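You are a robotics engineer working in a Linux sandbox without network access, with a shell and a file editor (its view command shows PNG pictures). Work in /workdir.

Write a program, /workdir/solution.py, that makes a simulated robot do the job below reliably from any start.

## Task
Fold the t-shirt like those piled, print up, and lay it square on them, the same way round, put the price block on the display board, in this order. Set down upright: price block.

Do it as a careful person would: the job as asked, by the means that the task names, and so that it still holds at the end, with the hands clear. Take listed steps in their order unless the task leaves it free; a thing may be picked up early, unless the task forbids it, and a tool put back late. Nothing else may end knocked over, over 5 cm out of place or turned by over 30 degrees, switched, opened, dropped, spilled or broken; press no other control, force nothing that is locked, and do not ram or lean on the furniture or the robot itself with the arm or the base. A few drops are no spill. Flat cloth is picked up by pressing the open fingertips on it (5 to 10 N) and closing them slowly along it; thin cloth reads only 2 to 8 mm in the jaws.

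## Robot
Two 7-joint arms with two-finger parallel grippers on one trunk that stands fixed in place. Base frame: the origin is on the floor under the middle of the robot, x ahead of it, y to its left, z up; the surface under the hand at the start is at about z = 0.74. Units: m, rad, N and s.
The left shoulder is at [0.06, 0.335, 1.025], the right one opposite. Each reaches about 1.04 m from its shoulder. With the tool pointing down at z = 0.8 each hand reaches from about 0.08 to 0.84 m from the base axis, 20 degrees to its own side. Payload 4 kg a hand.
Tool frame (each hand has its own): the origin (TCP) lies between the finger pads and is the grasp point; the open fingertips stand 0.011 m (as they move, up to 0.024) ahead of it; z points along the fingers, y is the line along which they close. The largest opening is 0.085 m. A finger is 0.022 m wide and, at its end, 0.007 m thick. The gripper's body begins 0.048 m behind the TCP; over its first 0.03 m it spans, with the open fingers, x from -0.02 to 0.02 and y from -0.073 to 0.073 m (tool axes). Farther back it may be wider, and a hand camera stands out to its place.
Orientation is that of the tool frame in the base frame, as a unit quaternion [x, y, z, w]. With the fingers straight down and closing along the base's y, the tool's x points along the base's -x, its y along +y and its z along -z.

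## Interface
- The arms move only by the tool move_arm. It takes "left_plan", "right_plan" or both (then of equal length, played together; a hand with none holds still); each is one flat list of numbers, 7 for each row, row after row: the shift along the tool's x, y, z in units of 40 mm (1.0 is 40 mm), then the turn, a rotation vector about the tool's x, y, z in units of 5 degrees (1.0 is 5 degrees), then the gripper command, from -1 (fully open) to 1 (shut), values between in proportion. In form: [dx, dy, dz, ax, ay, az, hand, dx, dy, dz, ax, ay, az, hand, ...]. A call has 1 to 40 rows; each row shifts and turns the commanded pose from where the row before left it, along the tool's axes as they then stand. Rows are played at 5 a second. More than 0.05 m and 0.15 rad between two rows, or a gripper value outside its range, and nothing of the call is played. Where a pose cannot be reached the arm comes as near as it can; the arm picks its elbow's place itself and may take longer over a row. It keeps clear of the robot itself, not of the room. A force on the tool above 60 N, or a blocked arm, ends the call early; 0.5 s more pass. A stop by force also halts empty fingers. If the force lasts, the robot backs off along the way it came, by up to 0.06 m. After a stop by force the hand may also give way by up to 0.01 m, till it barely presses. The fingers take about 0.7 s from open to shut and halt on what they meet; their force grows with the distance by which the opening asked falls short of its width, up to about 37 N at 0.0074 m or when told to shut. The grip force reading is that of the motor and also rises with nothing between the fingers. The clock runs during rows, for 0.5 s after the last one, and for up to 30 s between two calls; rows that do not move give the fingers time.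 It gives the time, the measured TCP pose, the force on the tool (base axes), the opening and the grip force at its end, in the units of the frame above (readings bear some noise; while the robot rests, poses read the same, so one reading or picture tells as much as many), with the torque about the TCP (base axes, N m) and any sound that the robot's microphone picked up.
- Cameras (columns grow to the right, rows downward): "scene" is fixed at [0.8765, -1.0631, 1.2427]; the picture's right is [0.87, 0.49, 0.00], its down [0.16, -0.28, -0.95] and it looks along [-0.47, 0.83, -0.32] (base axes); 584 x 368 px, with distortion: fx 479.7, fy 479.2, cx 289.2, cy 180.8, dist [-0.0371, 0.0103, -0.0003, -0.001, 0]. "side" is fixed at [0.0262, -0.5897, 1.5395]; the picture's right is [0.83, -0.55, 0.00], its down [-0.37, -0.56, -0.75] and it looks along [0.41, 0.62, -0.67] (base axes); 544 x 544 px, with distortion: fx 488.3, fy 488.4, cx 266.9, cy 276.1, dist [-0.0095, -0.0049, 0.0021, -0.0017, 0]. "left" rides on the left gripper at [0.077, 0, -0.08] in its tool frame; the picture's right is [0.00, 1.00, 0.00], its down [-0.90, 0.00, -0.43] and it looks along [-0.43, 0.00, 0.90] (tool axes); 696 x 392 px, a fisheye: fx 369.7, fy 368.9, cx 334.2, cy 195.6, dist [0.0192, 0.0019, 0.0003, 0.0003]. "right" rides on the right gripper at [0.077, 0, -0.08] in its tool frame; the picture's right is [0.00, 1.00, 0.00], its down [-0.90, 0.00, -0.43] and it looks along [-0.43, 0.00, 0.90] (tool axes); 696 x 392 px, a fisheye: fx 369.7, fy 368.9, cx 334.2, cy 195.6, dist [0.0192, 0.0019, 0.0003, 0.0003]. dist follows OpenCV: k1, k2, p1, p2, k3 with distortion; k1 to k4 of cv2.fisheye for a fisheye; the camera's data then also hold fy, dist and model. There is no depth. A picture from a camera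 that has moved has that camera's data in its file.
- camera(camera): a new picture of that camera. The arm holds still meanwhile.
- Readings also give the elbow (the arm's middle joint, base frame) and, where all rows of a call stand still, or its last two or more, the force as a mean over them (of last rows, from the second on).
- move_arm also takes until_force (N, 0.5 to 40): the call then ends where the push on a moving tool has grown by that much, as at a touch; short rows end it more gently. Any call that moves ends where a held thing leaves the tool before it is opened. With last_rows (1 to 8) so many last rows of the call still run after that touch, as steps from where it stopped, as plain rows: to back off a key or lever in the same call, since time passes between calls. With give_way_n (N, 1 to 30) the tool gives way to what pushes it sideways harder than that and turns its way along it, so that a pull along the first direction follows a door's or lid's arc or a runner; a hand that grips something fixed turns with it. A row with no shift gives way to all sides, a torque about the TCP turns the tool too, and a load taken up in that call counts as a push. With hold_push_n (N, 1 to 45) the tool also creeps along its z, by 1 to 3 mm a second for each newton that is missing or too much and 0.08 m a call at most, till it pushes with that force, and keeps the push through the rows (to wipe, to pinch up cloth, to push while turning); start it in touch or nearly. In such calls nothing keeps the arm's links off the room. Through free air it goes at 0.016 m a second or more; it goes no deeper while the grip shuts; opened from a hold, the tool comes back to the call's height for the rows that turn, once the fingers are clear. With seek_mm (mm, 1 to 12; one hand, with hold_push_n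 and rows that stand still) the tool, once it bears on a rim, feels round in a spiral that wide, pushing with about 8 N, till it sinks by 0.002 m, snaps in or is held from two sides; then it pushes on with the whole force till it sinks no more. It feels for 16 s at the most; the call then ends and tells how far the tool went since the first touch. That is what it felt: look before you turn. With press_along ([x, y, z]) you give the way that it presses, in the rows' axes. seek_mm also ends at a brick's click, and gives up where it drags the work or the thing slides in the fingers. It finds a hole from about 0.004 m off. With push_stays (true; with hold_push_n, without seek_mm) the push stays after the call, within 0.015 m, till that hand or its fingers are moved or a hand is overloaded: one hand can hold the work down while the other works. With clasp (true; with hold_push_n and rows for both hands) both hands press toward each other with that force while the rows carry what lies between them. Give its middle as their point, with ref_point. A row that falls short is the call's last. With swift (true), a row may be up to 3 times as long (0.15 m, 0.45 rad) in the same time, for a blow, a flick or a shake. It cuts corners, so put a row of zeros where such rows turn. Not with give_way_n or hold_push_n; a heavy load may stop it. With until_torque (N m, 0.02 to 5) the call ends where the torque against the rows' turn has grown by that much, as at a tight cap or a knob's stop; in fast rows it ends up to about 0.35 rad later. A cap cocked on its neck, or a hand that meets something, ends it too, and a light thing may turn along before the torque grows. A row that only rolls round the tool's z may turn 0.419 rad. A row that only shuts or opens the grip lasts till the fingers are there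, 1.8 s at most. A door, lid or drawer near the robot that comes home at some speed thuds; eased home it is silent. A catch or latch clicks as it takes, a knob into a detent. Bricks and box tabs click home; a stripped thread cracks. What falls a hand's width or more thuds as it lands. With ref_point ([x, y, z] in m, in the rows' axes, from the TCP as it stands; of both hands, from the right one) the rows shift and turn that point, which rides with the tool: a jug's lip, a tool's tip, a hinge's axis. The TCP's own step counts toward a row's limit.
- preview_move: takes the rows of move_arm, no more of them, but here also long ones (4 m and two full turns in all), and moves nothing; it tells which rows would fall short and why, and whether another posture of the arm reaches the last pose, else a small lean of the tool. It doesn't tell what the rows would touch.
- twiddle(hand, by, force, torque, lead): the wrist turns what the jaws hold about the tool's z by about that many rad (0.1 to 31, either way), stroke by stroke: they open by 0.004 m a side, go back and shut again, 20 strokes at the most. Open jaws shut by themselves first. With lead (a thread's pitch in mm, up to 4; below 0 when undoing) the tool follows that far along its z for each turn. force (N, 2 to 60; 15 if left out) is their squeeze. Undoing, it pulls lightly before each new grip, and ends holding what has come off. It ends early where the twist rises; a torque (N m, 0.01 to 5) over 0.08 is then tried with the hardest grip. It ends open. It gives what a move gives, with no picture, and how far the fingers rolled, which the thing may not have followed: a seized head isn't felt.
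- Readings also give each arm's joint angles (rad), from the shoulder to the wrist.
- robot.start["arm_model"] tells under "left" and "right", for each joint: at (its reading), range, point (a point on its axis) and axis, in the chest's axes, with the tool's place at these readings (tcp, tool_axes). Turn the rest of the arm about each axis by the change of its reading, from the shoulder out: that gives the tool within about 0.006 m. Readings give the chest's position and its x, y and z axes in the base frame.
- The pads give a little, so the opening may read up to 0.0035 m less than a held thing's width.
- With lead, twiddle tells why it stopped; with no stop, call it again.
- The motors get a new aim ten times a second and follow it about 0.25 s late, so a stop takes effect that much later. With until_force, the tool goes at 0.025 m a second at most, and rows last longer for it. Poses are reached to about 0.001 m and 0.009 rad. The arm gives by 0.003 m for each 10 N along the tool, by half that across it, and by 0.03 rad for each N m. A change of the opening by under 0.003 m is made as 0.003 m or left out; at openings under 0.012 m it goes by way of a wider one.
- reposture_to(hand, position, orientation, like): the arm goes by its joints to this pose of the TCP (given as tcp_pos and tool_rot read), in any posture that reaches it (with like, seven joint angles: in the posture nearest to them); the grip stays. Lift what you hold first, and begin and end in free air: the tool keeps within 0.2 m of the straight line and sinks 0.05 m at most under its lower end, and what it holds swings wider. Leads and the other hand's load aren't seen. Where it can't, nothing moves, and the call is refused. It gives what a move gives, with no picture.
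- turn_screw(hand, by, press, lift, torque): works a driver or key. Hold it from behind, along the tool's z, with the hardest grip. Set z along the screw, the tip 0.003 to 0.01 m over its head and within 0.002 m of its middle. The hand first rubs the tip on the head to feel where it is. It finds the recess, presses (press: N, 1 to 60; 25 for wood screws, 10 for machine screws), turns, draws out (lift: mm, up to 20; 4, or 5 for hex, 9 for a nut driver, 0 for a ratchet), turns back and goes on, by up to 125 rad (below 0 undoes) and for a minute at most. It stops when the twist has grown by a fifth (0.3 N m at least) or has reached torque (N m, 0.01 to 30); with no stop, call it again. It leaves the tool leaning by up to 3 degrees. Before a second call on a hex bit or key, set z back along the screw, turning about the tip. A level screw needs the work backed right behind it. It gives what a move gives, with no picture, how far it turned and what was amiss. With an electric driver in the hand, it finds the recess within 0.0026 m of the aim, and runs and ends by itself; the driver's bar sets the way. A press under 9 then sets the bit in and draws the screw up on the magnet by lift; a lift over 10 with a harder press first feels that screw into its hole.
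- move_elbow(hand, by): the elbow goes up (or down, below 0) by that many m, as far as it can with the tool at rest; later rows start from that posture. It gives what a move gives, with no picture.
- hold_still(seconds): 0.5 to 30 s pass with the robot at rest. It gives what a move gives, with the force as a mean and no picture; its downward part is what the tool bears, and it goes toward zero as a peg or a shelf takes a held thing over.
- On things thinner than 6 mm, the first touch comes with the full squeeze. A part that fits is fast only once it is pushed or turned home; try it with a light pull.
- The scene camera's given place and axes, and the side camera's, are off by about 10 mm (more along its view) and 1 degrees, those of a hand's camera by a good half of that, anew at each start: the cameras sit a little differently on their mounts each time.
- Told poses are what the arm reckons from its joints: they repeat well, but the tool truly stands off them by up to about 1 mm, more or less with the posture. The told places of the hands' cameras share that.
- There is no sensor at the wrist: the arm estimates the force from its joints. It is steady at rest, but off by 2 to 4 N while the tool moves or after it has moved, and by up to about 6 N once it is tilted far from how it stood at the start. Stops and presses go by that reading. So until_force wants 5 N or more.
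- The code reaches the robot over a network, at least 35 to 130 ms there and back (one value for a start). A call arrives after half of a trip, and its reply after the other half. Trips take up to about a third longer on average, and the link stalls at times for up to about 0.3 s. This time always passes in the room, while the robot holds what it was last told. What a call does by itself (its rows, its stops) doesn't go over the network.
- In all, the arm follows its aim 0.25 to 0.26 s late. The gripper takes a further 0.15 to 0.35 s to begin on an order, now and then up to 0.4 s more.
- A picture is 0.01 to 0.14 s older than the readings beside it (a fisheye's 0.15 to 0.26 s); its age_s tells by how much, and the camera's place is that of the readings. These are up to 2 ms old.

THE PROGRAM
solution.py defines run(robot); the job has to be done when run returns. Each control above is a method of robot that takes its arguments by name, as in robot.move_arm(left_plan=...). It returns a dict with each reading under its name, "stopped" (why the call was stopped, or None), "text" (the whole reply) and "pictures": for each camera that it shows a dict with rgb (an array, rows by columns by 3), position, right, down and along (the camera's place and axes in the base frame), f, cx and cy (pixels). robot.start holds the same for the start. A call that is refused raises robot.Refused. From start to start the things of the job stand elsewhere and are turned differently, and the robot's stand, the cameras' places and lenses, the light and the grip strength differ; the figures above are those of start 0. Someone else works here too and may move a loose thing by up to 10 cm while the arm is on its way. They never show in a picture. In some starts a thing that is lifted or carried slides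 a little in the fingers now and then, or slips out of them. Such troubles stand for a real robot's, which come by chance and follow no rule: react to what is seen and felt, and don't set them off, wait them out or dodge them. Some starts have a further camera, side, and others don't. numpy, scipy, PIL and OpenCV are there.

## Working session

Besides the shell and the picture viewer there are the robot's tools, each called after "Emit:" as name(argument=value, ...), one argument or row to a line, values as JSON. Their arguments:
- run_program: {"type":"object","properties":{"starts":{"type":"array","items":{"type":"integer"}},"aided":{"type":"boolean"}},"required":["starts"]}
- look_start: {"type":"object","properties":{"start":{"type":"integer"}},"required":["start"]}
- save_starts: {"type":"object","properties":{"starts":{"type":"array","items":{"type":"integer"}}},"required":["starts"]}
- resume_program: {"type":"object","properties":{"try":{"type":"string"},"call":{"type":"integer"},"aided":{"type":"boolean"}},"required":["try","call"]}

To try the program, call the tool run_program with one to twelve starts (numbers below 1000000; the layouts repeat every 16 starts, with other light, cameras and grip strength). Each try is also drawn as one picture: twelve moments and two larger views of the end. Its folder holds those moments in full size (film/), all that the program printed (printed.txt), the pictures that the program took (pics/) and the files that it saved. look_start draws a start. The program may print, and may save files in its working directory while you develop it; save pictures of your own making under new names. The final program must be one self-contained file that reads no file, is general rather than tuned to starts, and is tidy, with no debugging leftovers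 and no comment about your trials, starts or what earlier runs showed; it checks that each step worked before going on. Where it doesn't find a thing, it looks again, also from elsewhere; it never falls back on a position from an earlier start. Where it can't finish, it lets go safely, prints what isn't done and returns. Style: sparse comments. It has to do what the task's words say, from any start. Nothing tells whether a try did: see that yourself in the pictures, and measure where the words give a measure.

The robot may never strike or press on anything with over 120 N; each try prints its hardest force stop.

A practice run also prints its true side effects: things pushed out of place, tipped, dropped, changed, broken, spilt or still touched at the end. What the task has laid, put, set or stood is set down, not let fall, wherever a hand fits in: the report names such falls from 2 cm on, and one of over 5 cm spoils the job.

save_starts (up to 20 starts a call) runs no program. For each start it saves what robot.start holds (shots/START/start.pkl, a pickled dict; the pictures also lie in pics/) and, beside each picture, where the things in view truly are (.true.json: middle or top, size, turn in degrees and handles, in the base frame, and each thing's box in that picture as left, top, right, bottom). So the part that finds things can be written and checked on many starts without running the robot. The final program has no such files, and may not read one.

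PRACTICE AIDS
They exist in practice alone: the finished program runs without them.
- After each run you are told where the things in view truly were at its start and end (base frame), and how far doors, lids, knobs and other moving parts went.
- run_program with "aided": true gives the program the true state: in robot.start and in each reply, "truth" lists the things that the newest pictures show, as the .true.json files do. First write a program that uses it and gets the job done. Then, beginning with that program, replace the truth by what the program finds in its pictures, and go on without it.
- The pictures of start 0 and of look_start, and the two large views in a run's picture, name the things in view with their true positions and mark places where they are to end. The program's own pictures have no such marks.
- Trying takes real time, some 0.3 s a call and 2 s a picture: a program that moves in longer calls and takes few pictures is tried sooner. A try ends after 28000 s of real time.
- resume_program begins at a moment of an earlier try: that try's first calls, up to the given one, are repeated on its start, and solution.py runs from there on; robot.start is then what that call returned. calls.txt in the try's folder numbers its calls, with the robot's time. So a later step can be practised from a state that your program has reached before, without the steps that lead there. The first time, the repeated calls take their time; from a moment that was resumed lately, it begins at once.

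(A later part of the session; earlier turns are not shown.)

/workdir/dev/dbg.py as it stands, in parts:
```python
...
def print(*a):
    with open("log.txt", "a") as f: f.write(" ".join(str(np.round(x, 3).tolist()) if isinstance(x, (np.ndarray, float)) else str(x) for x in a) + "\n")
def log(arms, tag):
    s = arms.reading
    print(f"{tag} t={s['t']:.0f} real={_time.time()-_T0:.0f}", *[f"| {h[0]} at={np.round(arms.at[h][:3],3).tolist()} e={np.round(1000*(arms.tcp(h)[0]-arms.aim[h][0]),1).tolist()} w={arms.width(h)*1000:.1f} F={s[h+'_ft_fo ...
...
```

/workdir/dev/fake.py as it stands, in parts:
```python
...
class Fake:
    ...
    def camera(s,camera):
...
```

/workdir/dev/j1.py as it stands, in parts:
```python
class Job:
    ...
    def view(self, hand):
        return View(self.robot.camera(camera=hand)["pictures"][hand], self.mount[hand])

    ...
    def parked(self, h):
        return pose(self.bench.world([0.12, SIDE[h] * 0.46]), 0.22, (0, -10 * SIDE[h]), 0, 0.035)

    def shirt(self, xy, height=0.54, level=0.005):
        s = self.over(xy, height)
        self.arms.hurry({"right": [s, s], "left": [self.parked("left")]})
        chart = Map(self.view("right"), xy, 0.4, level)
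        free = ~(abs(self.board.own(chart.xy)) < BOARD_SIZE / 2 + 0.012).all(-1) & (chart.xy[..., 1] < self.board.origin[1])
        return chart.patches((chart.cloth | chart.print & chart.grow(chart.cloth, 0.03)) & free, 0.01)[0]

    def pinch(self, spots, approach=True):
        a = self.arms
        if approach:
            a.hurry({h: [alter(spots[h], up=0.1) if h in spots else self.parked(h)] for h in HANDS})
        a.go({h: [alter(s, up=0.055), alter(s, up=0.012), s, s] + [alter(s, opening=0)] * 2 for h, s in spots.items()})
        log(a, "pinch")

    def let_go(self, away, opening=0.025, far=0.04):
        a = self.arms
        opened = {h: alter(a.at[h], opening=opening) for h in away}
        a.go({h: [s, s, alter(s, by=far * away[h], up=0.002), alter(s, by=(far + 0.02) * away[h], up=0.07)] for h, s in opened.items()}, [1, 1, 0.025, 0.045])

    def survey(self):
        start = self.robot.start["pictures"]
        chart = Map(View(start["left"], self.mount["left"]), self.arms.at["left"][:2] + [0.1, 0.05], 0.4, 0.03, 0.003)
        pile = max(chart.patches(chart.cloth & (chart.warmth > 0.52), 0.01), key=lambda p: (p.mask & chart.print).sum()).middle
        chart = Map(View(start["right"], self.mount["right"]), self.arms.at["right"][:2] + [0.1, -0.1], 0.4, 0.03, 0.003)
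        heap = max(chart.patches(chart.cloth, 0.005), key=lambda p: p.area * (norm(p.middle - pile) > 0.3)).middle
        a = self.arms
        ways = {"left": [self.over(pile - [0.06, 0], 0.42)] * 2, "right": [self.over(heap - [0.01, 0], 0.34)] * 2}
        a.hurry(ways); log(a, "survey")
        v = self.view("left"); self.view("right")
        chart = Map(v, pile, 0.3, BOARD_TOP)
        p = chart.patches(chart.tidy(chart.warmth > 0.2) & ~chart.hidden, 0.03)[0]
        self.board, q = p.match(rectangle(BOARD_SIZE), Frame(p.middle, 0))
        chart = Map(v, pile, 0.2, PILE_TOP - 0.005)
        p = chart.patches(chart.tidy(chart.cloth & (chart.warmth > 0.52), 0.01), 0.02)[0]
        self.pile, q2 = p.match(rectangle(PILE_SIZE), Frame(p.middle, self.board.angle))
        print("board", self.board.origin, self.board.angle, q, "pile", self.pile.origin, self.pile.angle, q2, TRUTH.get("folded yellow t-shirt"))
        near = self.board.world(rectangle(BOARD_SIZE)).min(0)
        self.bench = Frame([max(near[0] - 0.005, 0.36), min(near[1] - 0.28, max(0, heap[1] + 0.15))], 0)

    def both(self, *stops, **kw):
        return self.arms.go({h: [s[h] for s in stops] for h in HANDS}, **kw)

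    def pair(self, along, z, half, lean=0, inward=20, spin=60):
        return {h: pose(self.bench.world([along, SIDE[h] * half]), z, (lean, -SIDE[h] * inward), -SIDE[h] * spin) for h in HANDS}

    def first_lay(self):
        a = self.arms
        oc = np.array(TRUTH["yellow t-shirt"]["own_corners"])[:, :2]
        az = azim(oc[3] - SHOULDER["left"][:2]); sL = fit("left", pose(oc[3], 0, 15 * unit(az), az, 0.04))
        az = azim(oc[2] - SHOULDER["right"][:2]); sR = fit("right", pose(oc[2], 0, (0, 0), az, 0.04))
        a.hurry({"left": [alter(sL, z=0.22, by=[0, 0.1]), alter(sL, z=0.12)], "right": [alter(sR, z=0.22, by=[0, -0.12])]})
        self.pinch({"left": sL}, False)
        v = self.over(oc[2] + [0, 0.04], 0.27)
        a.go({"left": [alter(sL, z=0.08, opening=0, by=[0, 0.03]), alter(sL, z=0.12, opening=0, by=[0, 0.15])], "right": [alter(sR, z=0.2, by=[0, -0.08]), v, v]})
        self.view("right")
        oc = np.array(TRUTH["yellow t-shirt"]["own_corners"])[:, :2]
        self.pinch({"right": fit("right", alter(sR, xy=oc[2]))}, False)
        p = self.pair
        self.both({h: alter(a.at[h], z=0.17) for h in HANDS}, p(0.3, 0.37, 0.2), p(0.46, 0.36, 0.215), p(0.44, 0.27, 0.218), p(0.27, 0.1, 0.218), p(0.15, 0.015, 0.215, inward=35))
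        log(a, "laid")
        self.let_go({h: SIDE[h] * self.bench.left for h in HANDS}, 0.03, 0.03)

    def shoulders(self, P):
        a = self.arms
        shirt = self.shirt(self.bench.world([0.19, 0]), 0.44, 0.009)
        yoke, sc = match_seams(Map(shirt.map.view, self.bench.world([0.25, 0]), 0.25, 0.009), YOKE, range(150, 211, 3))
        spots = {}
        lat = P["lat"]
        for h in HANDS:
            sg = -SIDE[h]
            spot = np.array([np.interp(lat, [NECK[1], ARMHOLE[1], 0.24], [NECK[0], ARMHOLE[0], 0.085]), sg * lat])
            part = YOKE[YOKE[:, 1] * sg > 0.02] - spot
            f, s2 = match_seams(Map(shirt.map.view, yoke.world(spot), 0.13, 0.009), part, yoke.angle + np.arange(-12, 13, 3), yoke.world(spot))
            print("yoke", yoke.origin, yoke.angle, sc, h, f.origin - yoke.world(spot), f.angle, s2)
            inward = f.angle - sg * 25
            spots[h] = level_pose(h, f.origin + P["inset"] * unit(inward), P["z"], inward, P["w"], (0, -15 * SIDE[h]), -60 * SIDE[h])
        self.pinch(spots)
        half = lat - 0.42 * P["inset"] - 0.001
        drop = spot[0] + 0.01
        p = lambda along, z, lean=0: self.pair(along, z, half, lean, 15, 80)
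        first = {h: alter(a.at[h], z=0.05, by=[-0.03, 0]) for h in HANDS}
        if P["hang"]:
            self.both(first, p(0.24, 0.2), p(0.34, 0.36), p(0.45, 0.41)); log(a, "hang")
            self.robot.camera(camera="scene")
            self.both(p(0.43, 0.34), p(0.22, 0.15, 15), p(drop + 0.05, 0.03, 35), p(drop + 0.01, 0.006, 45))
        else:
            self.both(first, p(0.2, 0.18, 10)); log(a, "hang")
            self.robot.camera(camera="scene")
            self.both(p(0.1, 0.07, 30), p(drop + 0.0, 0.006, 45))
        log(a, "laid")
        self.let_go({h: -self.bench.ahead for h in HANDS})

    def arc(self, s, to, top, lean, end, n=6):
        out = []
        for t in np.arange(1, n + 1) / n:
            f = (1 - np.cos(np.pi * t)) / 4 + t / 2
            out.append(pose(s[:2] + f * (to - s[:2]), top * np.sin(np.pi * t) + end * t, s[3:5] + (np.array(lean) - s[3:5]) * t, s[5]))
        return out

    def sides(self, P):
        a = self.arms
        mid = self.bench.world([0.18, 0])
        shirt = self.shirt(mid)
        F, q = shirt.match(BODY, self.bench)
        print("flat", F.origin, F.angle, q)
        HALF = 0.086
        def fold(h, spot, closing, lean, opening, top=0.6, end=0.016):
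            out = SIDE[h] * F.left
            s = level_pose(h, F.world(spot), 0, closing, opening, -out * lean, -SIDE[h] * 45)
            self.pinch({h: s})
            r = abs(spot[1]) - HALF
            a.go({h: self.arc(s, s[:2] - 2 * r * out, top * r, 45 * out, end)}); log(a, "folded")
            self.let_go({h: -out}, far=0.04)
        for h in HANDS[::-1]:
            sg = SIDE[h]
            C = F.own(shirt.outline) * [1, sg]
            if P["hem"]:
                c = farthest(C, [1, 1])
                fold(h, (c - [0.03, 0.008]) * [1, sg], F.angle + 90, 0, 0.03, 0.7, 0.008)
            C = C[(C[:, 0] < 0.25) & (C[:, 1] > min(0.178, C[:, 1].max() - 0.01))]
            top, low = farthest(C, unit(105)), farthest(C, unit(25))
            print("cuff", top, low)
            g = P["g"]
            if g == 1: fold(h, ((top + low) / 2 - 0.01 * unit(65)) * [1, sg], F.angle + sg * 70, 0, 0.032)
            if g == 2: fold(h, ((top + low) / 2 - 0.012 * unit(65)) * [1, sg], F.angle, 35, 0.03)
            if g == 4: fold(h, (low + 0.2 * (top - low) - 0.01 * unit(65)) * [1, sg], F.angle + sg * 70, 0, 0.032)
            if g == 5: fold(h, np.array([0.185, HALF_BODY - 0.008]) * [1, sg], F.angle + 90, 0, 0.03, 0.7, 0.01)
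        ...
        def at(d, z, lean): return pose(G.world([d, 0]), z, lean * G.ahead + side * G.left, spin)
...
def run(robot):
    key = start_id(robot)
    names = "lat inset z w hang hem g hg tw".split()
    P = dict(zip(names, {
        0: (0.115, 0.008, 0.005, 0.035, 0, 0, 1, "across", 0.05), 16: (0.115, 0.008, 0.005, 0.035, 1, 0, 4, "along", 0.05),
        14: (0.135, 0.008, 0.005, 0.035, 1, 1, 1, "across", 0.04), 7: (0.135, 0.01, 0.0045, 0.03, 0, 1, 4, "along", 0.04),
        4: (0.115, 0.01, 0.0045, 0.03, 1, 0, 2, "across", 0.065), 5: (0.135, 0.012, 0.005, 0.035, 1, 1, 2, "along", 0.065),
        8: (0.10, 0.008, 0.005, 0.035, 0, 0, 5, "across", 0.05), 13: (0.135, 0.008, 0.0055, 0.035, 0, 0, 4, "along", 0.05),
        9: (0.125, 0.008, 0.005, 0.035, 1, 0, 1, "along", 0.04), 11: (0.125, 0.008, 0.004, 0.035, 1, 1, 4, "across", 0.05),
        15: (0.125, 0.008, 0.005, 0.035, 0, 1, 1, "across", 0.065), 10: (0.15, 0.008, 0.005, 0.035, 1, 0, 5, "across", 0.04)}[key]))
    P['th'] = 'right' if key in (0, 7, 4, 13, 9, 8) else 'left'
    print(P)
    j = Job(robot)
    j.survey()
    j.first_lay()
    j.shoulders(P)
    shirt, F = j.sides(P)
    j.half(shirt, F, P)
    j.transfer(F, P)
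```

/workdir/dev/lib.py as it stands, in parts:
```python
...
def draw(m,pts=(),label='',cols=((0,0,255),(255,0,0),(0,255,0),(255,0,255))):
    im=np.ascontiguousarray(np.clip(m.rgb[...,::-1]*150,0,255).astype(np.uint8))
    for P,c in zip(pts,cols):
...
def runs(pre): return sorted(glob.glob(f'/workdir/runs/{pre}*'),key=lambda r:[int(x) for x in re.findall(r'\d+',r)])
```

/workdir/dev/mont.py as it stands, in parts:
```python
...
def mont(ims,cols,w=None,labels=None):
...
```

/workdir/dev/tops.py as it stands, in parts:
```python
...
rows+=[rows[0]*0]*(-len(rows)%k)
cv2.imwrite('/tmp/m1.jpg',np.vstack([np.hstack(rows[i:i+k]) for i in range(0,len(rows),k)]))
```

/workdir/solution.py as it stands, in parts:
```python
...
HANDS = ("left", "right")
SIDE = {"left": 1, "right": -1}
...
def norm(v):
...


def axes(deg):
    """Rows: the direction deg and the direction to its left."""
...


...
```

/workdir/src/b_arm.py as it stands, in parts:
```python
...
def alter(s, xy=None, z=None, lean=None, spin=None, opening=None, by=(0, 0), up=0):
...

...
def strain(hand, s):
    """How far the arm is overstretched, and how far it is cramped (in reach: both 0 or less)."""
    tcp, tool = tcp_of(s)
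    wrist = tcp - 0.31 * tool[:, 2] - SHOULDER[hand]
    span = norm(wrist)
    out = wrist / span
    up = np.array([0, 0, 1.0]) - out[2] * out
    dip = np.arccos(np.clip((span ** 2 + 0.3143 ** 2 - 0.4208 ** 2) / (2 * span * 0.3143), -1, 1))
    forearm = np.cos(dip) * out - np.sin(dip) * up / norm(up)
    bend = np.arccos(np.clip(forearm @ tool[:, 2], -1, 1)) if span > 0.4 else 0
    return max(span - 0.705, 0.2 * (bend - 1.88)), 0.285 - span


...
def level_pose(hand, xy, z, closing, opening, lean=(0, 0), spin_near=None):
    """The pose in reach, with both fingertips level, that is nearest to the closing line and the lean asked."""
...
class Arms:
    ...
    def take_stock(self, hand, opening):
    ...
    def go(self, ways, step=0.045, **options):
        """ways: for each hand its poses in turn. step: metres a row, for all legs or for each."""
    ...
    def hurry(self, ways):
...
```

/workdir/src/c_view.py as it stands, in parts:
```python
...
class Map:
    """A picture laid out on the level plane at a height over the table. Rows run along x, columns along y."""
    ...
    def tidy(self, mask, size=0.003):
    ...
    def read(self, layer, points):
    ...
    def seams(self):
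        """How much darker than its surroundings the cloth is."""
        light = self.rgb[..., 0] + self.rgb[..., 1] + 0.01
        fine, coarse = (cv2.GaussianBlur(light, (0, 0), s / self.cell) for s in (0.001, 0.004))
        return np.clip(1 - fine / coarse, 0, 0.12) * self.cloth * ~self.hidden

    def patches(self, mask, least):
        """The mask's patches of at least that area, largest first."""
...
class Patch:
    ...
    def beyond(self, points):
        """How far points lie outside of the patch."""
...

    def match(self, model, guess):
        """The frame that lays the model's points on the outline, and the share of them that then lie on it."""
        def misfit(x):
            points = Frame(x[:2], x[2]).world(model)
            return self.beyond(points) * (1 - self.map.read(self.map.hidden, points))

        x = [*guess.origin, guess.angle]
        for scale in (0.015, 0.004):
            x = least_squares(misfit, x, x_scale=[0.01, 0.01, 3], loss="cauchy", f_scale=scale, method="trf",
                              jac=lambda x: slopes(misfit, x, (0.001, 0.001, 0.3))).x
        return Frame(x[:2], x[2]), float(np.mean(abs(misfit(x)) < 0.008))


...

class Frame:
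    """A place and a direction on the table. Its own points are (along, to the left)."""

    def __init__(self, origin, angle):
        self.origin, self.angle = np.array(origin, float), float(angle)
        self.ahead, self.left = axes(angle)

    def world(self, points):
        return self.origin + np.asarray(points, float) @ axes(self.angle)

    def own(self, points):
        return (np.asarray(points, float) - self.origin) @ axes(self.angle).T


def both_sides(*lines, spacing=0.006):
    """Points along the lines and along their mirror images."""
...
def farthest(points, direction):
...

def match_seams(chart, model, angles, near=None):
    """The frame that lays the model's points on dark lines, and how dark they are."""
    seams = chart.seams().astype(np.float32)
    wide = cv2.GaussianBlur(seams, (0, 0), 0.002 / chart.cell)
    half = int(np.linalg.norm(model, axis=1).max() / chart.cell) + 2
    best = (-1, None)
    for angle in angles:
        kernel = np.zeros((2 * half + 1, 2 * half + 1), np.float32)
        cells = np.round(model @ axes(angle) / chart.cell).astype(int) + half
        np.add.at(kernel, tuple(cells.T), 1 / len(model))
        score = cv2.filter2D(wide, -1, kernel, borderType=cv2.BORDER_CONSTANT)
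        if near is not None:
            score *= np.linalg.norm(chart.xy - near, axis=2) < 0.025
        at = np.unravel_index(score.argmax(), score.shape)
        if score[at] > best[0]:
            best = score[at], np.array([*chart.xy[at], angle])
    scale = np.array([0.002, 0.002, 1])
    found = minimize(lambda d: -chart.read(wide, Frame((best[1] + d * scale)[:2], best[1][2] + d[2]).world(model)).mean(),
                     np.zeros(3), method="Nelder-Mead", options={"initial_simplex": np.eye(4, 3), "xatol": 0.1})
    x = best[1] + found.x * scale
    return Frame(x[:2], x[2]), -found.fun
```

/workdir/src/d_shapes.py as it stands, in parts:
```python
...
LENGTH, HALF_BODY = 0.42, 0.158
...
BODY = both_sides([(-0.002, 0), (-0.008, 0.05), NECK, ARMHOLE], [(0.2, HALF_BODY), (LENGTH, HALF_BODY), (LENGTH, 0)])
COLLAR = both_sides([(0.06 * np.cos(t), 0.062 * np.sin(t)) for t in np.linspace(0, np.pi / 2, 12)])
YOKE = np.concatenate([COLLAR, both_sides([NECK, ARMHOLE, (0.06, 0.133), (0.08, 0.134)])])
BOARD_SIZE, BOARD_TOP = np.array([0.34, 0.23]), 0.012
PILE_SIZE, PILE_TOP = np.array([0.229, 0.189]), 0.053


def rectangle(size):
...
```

```bash
cd /workdir; python3 - <<'E'
s=open('src/c_view.py').read()
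i=s.index('    def match(self, model, guess):'); k=s.index('class Frame:')
s=s[:i]+'''    def match(self, model, guess, turns=range(-24, 25, 4)):
        """The frame that lays the model's points on the outline, and the share of them that then lie on it."""
        near = np.where(self.map.hidden, 0.5, 1 / (1 + (self.distance / 0.005) ** 2))
        frame, _ = self.map.search(near, model, guess.angle + np.array(turns), guess.origin, 0.08)
        return frame, float(np.mean(abs(self.beyond(frame.world(model))) < 0.008))


'''+s[k:]
s=s[:s.index('def match_seams')]
s=s.replace('''        return np.clip(1 - fine / coarse, 0, 0.12) * self.cloth * ~self.hidden
''','''        dark = np.clip(1 - fine / coarse, 0, 0.12) * self.cloth * ~self.hidden
        return cv2.GaussianBlur(dark, (0, 0), 0.002 / self.cell)

    def search(self, layer, model, angles, middle, radius):
        """The frame near the middle in which the model's points read most from the layer, and what they read."""
        layer = layer.astype(np.float32)
        allowed = np.linalg.norm(self.xy - middle, axis=2) < radius
        half = int(np.linalg.norm(model, axis=1).max() / self.cell) + 2
        found = []
        for angle in angles:
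            kernel = np.zeros((2 * half + 1, 2 * half + 1), np.float32)
            np.add.at(kernel, tuple(np.round(model @ axes(angle) / self.cell).astype(int).T + half), 1)
            score = cv2.filter2D(layer, -1, kernel, borderType=cv2.BORDER_CONSTANT) * allowed
            found.append((score.max(), angle, *self.xy.reshape(-1, 2)[score.argmax()]))
        _, angle, *origin = max(found)

        def frame(d):
            return Frame(origin + d[:2] * 0.002, angle + d[2])

        best = minimize(lambda d: -self.read(layer, frame(d).world(model)).mean(), np.zeros(3), method="Nelder-Mead",
                        bounds=[(-5, 5)] * 3, options={"initial_simplex": np.eye(4, 3), "xatol": 0.1})
        return frame(best.x), -best.fun
''')
open('src/c_view.py','w').write(s)
s=open('src/b_arm.py').read()
s=s.replace("0.285 - span","0.32 - span")
s=s.rstrip('\n')+'''

    def untwist(self, hand):
        """Brings an arm that has wound itself up back to the plain posture, elbow up."""
        q = self.reading[hand + "_joint angles"]
        if q[1] > 0 and q[5] > 0 and max(abs(q[0]), abs(q[2]), abs(q[4])) < 1.5:
            return
        tcp, tool = self.aim[hand]
        try:
            self.reading = self.robot.reposture_to(hand=hand, position=tcp.tolist(), like=[0, 0.6, -0.4, 1.6, 0.25, 1.0, 0],
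                                                   orientation=Rot.from_matrix(tool).as_quat().tolist())
        except self.robot.Refused:
            return
        self.take_stock(hand, self.at[hand][6])


'''
open('src/b_arm.py','w').write(s)

s=open('dev/j1.py').read()
s=s.replace("max(near[0] - 0.005, 0.36), min(near[1] - 0.28,","max(near[0] - 0.005, 0.39), min(near[1] - 0.3,")
s=s.replace('''p(0.3, 0.37, 0.2), p(0.46, 0.36, 0.215), p(0.44, 0.27, 0.218), p(0.27, 0.1, 0.218), p(0.15, 0.015, 0.215, inward=35))''','''p(0.22, 0.37, 0.2), p(0.34, 0.36, 0.215), p(0.32, 0.27, 0.218), p(0.15, 0.1, 0.218), p(0.03, 0.015, 0.215, inward=25))''')
s=s.replace("for h in HANDS}, 0.03, 0.03)","for h in HANDS}, 0.04, 0.005)")
s=s.replace('''            a.hurry({h: [alter(spots[h], up=0.1) if h in spots else self.parked(h)] for h in HANDS})
''','''            a.hurry({h: [alter(spots[h], up=0.1) if h in spots else self.parked(h)] for h in HANDS})
''')
s=s.replace('''        chart = Map(self.view("right"), xy, 0.4, level)''','''        for h in HANDS: self.arms.untwist(h)
        chart = Map(self.view("right"), xy, 0.4, level)''')
s=s.replace("[alter(s, opening=0)] * 2","[alter(s, opening=SHUT)] * 2").replace("opening=0,","opening=SHUT,")
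s=s.replace("-SIDE[h] * spin) for h","-SIDE[h] * spin, SHUT) for h").replace("* t, s[5]))","* t, s[5], SHUT))")
i=s.index('    def shoulders'); k=s.index('    def arc')
s=s[:i]+'''    def hem_hang(self, P):
        a = self.arms
        shirt = self.shirt(self.bench.world([0.15, 0]), 0.44)
        F, q = shirt.match(HEM, Frame(self.bench.world([0.31, 0]), 0))
        C = F.own(shirt.outline)
        spots = {}
        for h in HANDS:
            sg = SIDE[h]
            c = farthest(C, [1, sg])
            print("hem", F.origin, F.angle, q, c)
            spots[h] = level_pose(h, F.world(c - np.array(P["inset"]) * [1, sg]), 0, F.angle + sg * P["close"], 0.036, -sg * 15 * F.left, -60 * sg)
        self.pinch(spots)
        half = norm(spots["left"][:2] - spots["right"][:2]) / 2 + P["ten"]
        p = lambda along, z, lean=0: self.pair(along, z, half, lean, 15, 90 - P["close"])
        self.both({h: alter(a.at[h], z=0.06, by=[-0.02, 0]) for h in HANDS}, p(0.12, 0.27), p(0.02, 0.47, 10), p(-0.06, 0.47, 10)); log(a, "hang")
        self.robot.camera(camera="scene")
        self.both(p(-0.05, 0.41, 10), p(0.06, 0.28), p(0.27, 0.09), p(0.38, 0.03), p(0.425, 0.006)); log(a, "laid")
        if P["hem"] == "A":
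            r = half - P["hh"]
            a.go({h: self.arc(a.at[h], self.bench.world([0.42, SIDE[h] * (half - 2 * r)]), P["htop"], (0, -SIDE[h] * 35), 0.008) for h in HANDS}); log(a, "A")
        self.let_go({h: self.bench.ahead for h in HANDS}, far=0.025)

'''+s[k:]
s=s.replace("        HALF = 0.086\n","")
s=s.replace("top=0.6, end=0.016):","top=0.6, end=0.016, HALF=0.097):")
s=s.replace("45 * out, end)","P['rl'] * out, end)").replace("self.let_go({h: -out}, far=0.04)","self.let_go({h: -out}, far=P['wipe'])")
s=s.replace('if P["hem"]:','if P["hem"] == "B":').replace("0, 0.03, 0.7, 0.008)","0, 0.03, P['htop'] / 0.055, 0.008, P['hh'])")
i=s.index('    names = '); k=s.index("    P['th']")
s=s[:i]+'''    names = "close inset ten hem hh htop g rl wipe hg tw shut".split()
    P = dict(zip(names, {
        0: (0, (0.008, 0.011), 0.002, "B", 0.095, 0.04, 1, 40, 0.03, "across", 0.05, 0),
        16: (45, (0.008, 0.008), 0.0, "B", 0.095, 0.05, 4, 20, 0.0, "along", 0.05, 0.0006),
        14: (25, (0.008, 0.009), 0.002, "A", 0.1, 0.045, 1, 40, 0.0, "across", 0.04, 0),
        7: (45, (0.01, 0.01), -0.004, "", 0.095, 0.04, 4, 40, 0.03, "along", 0.04, 0.0006),
        4: (0, (0.01, 0.011), 0.004, "B", 0.095, 0.03, 1, 20, 0.03, "across", 0.065, 0.0006),
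        5: (45, (0.008, 0.008), 0.002, "A", 0.1, 0.045, 4, 40, 0.03, "along", 0.065, 0),
        8: (25, (0.008, 0.009), 0.0, "B", 0.095, 0.04, 4, 40, 0.0, "across", 0.05, 0),
        13: (25, (0.01, 0.01), 0.003, "", 0.095, 0.04, 1, 40, 0.015, "along", 0.05, 0),
        9: (45, (0.008, 0.008), -0.002, "B", 0.095, 0.04, 1, 20, 0.015, "along", 0.04, 0.0006),
        11: (65, (0.01, 0.008), -0.002, "B", 0.095, 0.05, 4, 40, 0.015, "across", 0.05, 0),
        15: (0, (0.008, 0.011), 0.002, "A", 0.1, 0.055, 1, 40, 0.015, "across", 0.065, 0.0006),
        10: (65, (0.01, 0.008), 0.0, "A", 0.1, 0.045, 1, 20, 0.0, "across", 0.04, 0.0006)}[key]))
    global SHUT
    SHUT = P["shut"]
'''+s[k:]
s=s.replace("j.shoulders(P)","j.hem_hang(P)")
open('dev/j2.py','w').write(s)
s=open('src/d_shapes.py').read()
s=s.replace("COLLAR =","HEM = both_sides([(-0.14, HALF_BODY), (0, HALF_BODY), (0, 0)])\nCOLLAR =",1)
open('src/d_shapes.py','w').write(s)
E
cat src/[abcd]_*.py dev/j2.py dev/dbg.py > solution.py; python3 dev/fake.py 0 16 14 7 4 5 8 13 9 11 15 10 | grep -E "^(end|Trace|.*Error|A )" | cut -c1-220
cat > /tmp/a.py <<'E'
exec(open('/workdir/dev/lib.py').read())
ims=[]
for R in runs('007'):
    f=[f for f in sorted(glob.glob(R+'/pics/*left.png')) if '/000_' not in f][0]; v=view(f); pile=v.origin[:2]+[0.06,0]
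    chart = Map(v, pile, 0.3, BOARD_TOP)
    p = chart.patches(chart.tidy(chart.warmth > 0.2) & ~chart.hidden, 0.03)[0]
    B, q = p.match(rectangle(BOARD_SIZE), Frame(p.middle, 0))
    chart = Map(v, pile, 0.2, PILE_TOP - 0.005)
    p = chart.patches(chart.tidy(chart.cloth & (chart.warmth > 0.52), 0.01), 0.02)[0]
    F, q2 = p.match(rectangle(PILE_SIZE), Frame(p.middle, B.angle))
    print(R[-7:],np.round(B.own(F.origin),3),round(F.angle-B.angle,1),round(q,2),round(q2,2))
E
python3 /tmp/a.py
```

```text
end t=104 real=1 | l at=[0.485, 0.248, 0.305] e=[-0.0, -0.0, 0.0] w=85.0 F=[0.0, 0.0, 0.0] el=1.43 o=[25, 0, 0] | r at=[0.51, -0.674, 0.22] e=[0.0, 0.0, 0.0] w=35.0 F=[0.0, 0.0, 0.0] el=1.40 o=[0, 10, 0]
end t=97 real=3 | l at=[0.485, 0.252, 0.305] e=[-0.0, 0.0, 0.0] w=85.0 F=[0.0, 0.0, 0.0] el=1.41 o=[25, 0, 0] | r at=[0.51, -0.67, 0.22] e=[-0.0, -0.0, 0.0] w=35.0 F=[0.0, 0.0, 0.0] el=1.43 o=[0, 10, 0]
A t=35 real=4 | l at=[0.81, 0.225, 0.008] e=[-0.0, -0.0, 0.0] w=3.0 F=[0.0, 0.0, 0.0] el=1.43 o=[9, -36, -65] | r at=[0.81, 0.121, 0.008] e=[0.0, -0.0, 0.0] w=3.0 F=[0.0, 0.0, 0.0] el=1.41 o=[16, 45, 65]
end t=85 real=5 | l at=[0.492, 0.679, 0.305] e=[-0.0, -0.0, 0.0] w=85.0 F=[0.0, 0.0, 0.0] el=1.43 o=[25, 0, 0] | r at=[0.51, -0.287, 0.22] e=[-0.0, -0.0, 0.0] w=35.0 F=[0.0, 0.0, 0.0] el=1.41 o=[0, 10, 0]
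end t=89 real=6 | l at=[0.424, 0.192, 0.305] e=[0.0, 0.0, 0.0] w=85.0 F=[0.0, 0.0, 0.0] el=1.42 o=[25, 0, 0] | r at=[0.51, -0.694, 0.22] e=[0.0, -0.0, 0.0] w=35.0 F=[0.0, 0.0, 0.0] el=1.43 o=[0, 10, 0]
end t=107 real=8 | l at=[0.492, 0.086, 0.305] e=[0.0, -0.0, 0.0] w=85.0 F=[0.0, 0.0, 0.0] el=1.41 o=[25, 0, 0] | r at=[0.51, -0.795, 0.22] e=[-0.0, -0.0, 0.0] w=35.0 F=[0.0, 0.0, 0.0] el=1.41 o=[4, 6, 0]
A t=35 real=8 | l at=[0.81, -0.072, 0.008] e=[0.0, 0.0, 0.0] w=3.0 F=[0.0, 0.0, 0.0] el=1.40 o=[13, -42, -45] | r at=[0.81, -0.175, 0.008] e=[0.0, -0.0, 0.0] w=3.0 F=[0.0, 0.0, 0.0] el=1.43 o=[9, 37, 45]
end t=85 real=9 | l at=[0.539, 0.296, 0.305] e=[-0.0, 0.0, 0.0] w=85.0 F=[0.0, 0.0, 0.0] el=1.40 o=[25, 0, 0] | r at=[0.51, -0.584, 0.22] e=[-0.0, 0.0, 0.0] w=35.0 F=[0.0, 0.0, 0.0] el=1.43 o=[0, 10, 0]
end t=102 real=11 | l at=[0.538, 0.198, 0.305] e=[0.0, 0.0, 0.0] w=85.0 F=[0.0, 0.0, 0.0] el=1.41 o=[25, 0, 0] | r at=[0.51, -0.699, 0.22] e=[0.0, 0.0, 0.0] w=35.0 F=[0.0, 0.0, 0.0] el=1.38 o=[0, 10, 0]
end t=89 real=12 | l at=[0.562, 0.16, 0.305] e=[0.0, 0.0, 0.0] w=85.0 F=[0.0, 0.0, 0.0] el=1.39 o=[25, 0, 0] | r at=[0.515, -0.731, 0.22] e=[0.0, -0.0, 0.0] w=35.0 F=[0.0, 0.0, 0.0] el=1.38 o=[0, 10, 0]
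end t=104 real=14 | l at=[0.644, 0.202, 0.305] e=[0.0, -0.0, 0.0] w=85.0 F=[0.0, 0.0, 0.0] el=1.41 o=[25, 0, 0] | r at=[0.585, -0.706, 0.22] e=[-0.0, 0.0, -0.0] w=35.0 F=[0.0, 0.0, 0.0] el=1.40 o=[4, 7, 0]
end t=97 real=15 | l at=[0.531, 0.251, 0.305] e=[-0.0, 0.0, 0.0] w=85.0 F=[0.0, 0.0, 0.0] el=1.40 o=[25, 0, 0] | r at=[0.51, -0.647, 0.22] e=[-0.0, 0.0, 0.0] w=35.0 F=[0.0, 0.0, 0.0] el=1.39 o=[0, 10, 0]
A t=36 real=16 | l at=[0.81, -0.064, 0.008] e=[0.0, 0.0, 0.0] w=3.0 F=[0.0, 0.0, 0.0] el=1.43 o=[13, -42, -90] | r at=[0.81, -0.165, 0.008] e=[0.0, -0.0, 0.0] w=3.0 F=[0.0, 0.0, 0.0] el=1.42 o=[9, 37, 90]
end t=87 real=16 | l at=[0.48, 0.309, 0.305] e=[0.0, -0.0, 0.0] w=85.0 F=[0.0, 0.0, 0.0] el=1.43 o=[25, 0, 0] | r at=[0.51, -0.574, 0.22] e=[-0.0, -0.0, 0.0] w=35.0 F=[0.0, 0.0, 0.0] el=1.42 o=[0, 10, 0]
A t=35 real=17 | l at=[0.81, -0.169, 0.008] e=[0.0, 0.0, 0.0] w=3.0 F=[0.0, 0.0, 0.0] el=1.40 o=[19, -48, -25] | r at=[0.81, -0.266, 0.008] e=[0.0, 0.0, 0.0] w=3.0 F=[0.0, 0.0, 0.0] el=1.38 o=[10, 36, 25]
end t=87 real=18 | l at=[0.522, 0.221, 0.305] e=[0.0, 0.0, 0.0] w=85.0 F=[0.0, 0.0, 0.0] el=1.40 o=[25, 0, 0] | r at=[0.51, -0.677, 0.22] e=[0.0, -0.0, 0.0] w=35.0 F=[0.0, 0.0, 0.0] el=1.38 o=[0, 10, 0]
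_start0 [0.039 0.004] -1.5 0.97 0.48
_start4 [0.039 0.004] -0.7 1.0 0.48
_start5 [0.04  0.005] -0.8 1.0 0.45
_start7 [0.04  0.004] -0.7 1.0 0.47
_start8 [0.04  0.005] -0.6 1.0 0.44
_start9 [0.039 0.004] -0.8 0.96 0.47
start10 [0.04  0.005] -0.7 1.0 0.46
start11 [0.04  0.005] -0.7 0.98 0.44
start13 [0.039 0.005] -0.9 1.0 0.46
start14 [0.04  0.005] -0.9 0.96 0.47
start15 [0.04  0.005] -0.8 0.98 0.46
start16 [0.041 0.005] -0.7 0.96 0.44
```

```bash
cd /workdir; cat > /tmp/a.py <<'E'
exec(open('/workdir/dev/lib.py').read())
ims=[]
for R in runs('007')[:2]:
    f=[f for f in sorted(glob.glob(R+'/pics/*left.png')) if '/000_' not in f][0]; v=view(f); pile=v.origin[:2]+[0.06,0]
    chart = Map(v, pile, 0.16, PILE_TOP - 0.005,0.0008)
    p = chart.patches(chart.tidy(chart.cloth & (chart.warmth > 0.52), 0.01), 0.02)[0]
    F, q2 = p.match(rectangle(PILE_SIZE), Frame(p.middle, 0)); C=F.own(p.outline); print(C.min(0),C.max(0),p.area)
    ims.append(draw(chart,[F.world(rectangle(PILE_SIZE))]))
for k in (0,1):
  for R in runs('007')[:4]:
    f=[f for f in sorted(glob.glob(R+'/pics/*right.png')) if '/000_' not in f][k]; v=view(f)
    l=[l for l in open(R+'/log.txt') if 'truth' in l][k+1]
    n=np.array([float(x) for x in re.findall(r'-?\d+\.?\d*',l)][1:16]).reshape(5,3)[:,:2]
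    ims.append(draw(Map(v,v.origin[:2],0.16,0.005,0.0008),[n[2:4],n[:2],n[4]],R[-7:]))
cv2.imwrite('/tmp/m1.jpg',mont(ims[:1]+ims[2:6]+ims[1:2]+ims[6:],5,400))
E
python3 /tmp/a.py
```

```text
[-0.11604754 -0.09539029] [0.1014507  0.08683119] 0.03576832
[-0.11586808 -0.09509417] [0.10127648 0.08733426] 0.03580416
```

View /tmp/m1.jpg

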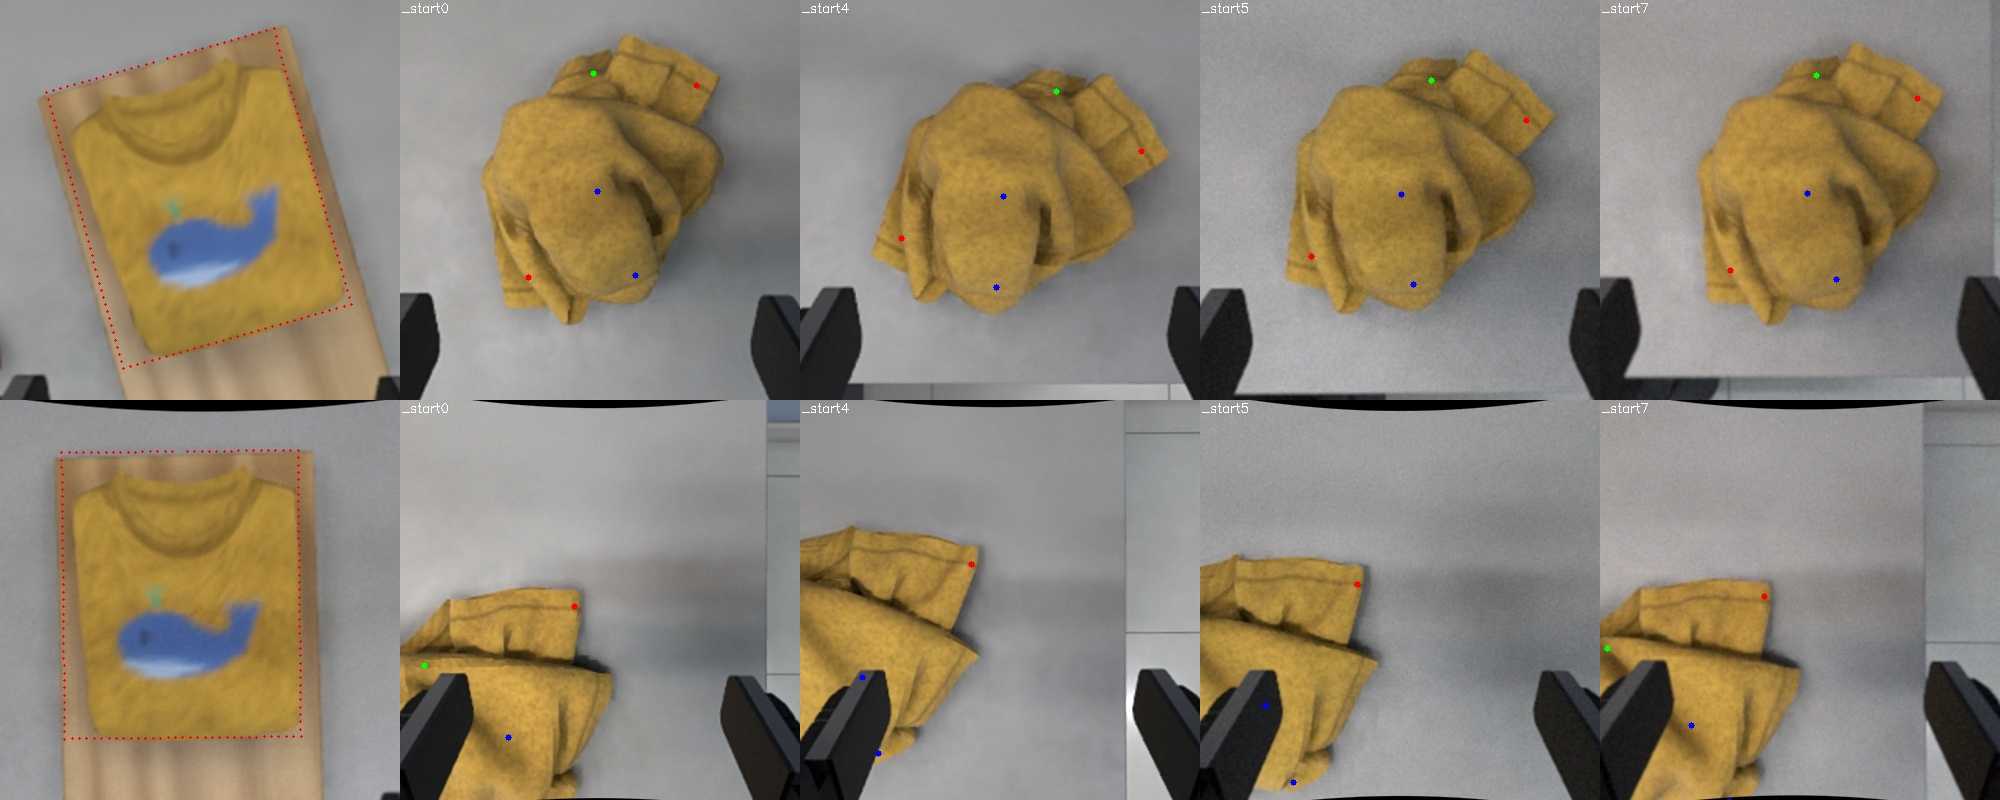

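```bash
cd /workdir; python3 - <<'E'
s=open('src/d_shapes.py').read()
s=s.replace("PILE_SIZE, PILE_TOP = np.array([0.229, 0.189]), 0.053\n","PILE_SIZE, PILE_TOP = np.array([0.229, 0.189]), 0.053\nPILE = both_sides([(-0.11, 0), (-0.11, 0.075), (-0.1, 0.083), (0.085, 0.09), (0.1, 0.06), (0.095, 0)])\n")
open('src/d_shapes.py','w').write(s)
s=open('dev/j2.py').read()
s=s.replace("p.match(rectangle(PILE_SIZE),","p.match(PILE,")
open('dev/j2.py','w').write(s)
E
cat src/[abcd]_*.py dev/j2.py dev/dbg.py > solution.py; python3 dev/fake.py 0 | grep -E "^(end|Trace|.*Error|board)" | cut -c1-100
```

```text
board [0.5, 0.245] 16.578 0.809 pile [0.532, 0.244] 17.997 0.516 {'name': 'folded yellow t-shirt', '
end t=104 real=2 | l at=[0.482, 0.238, 0.305] e=[-0.0, -0.0, 0.0] w=85.0 F=[0.0, 0.0, 0.0] el=1.43 o
```

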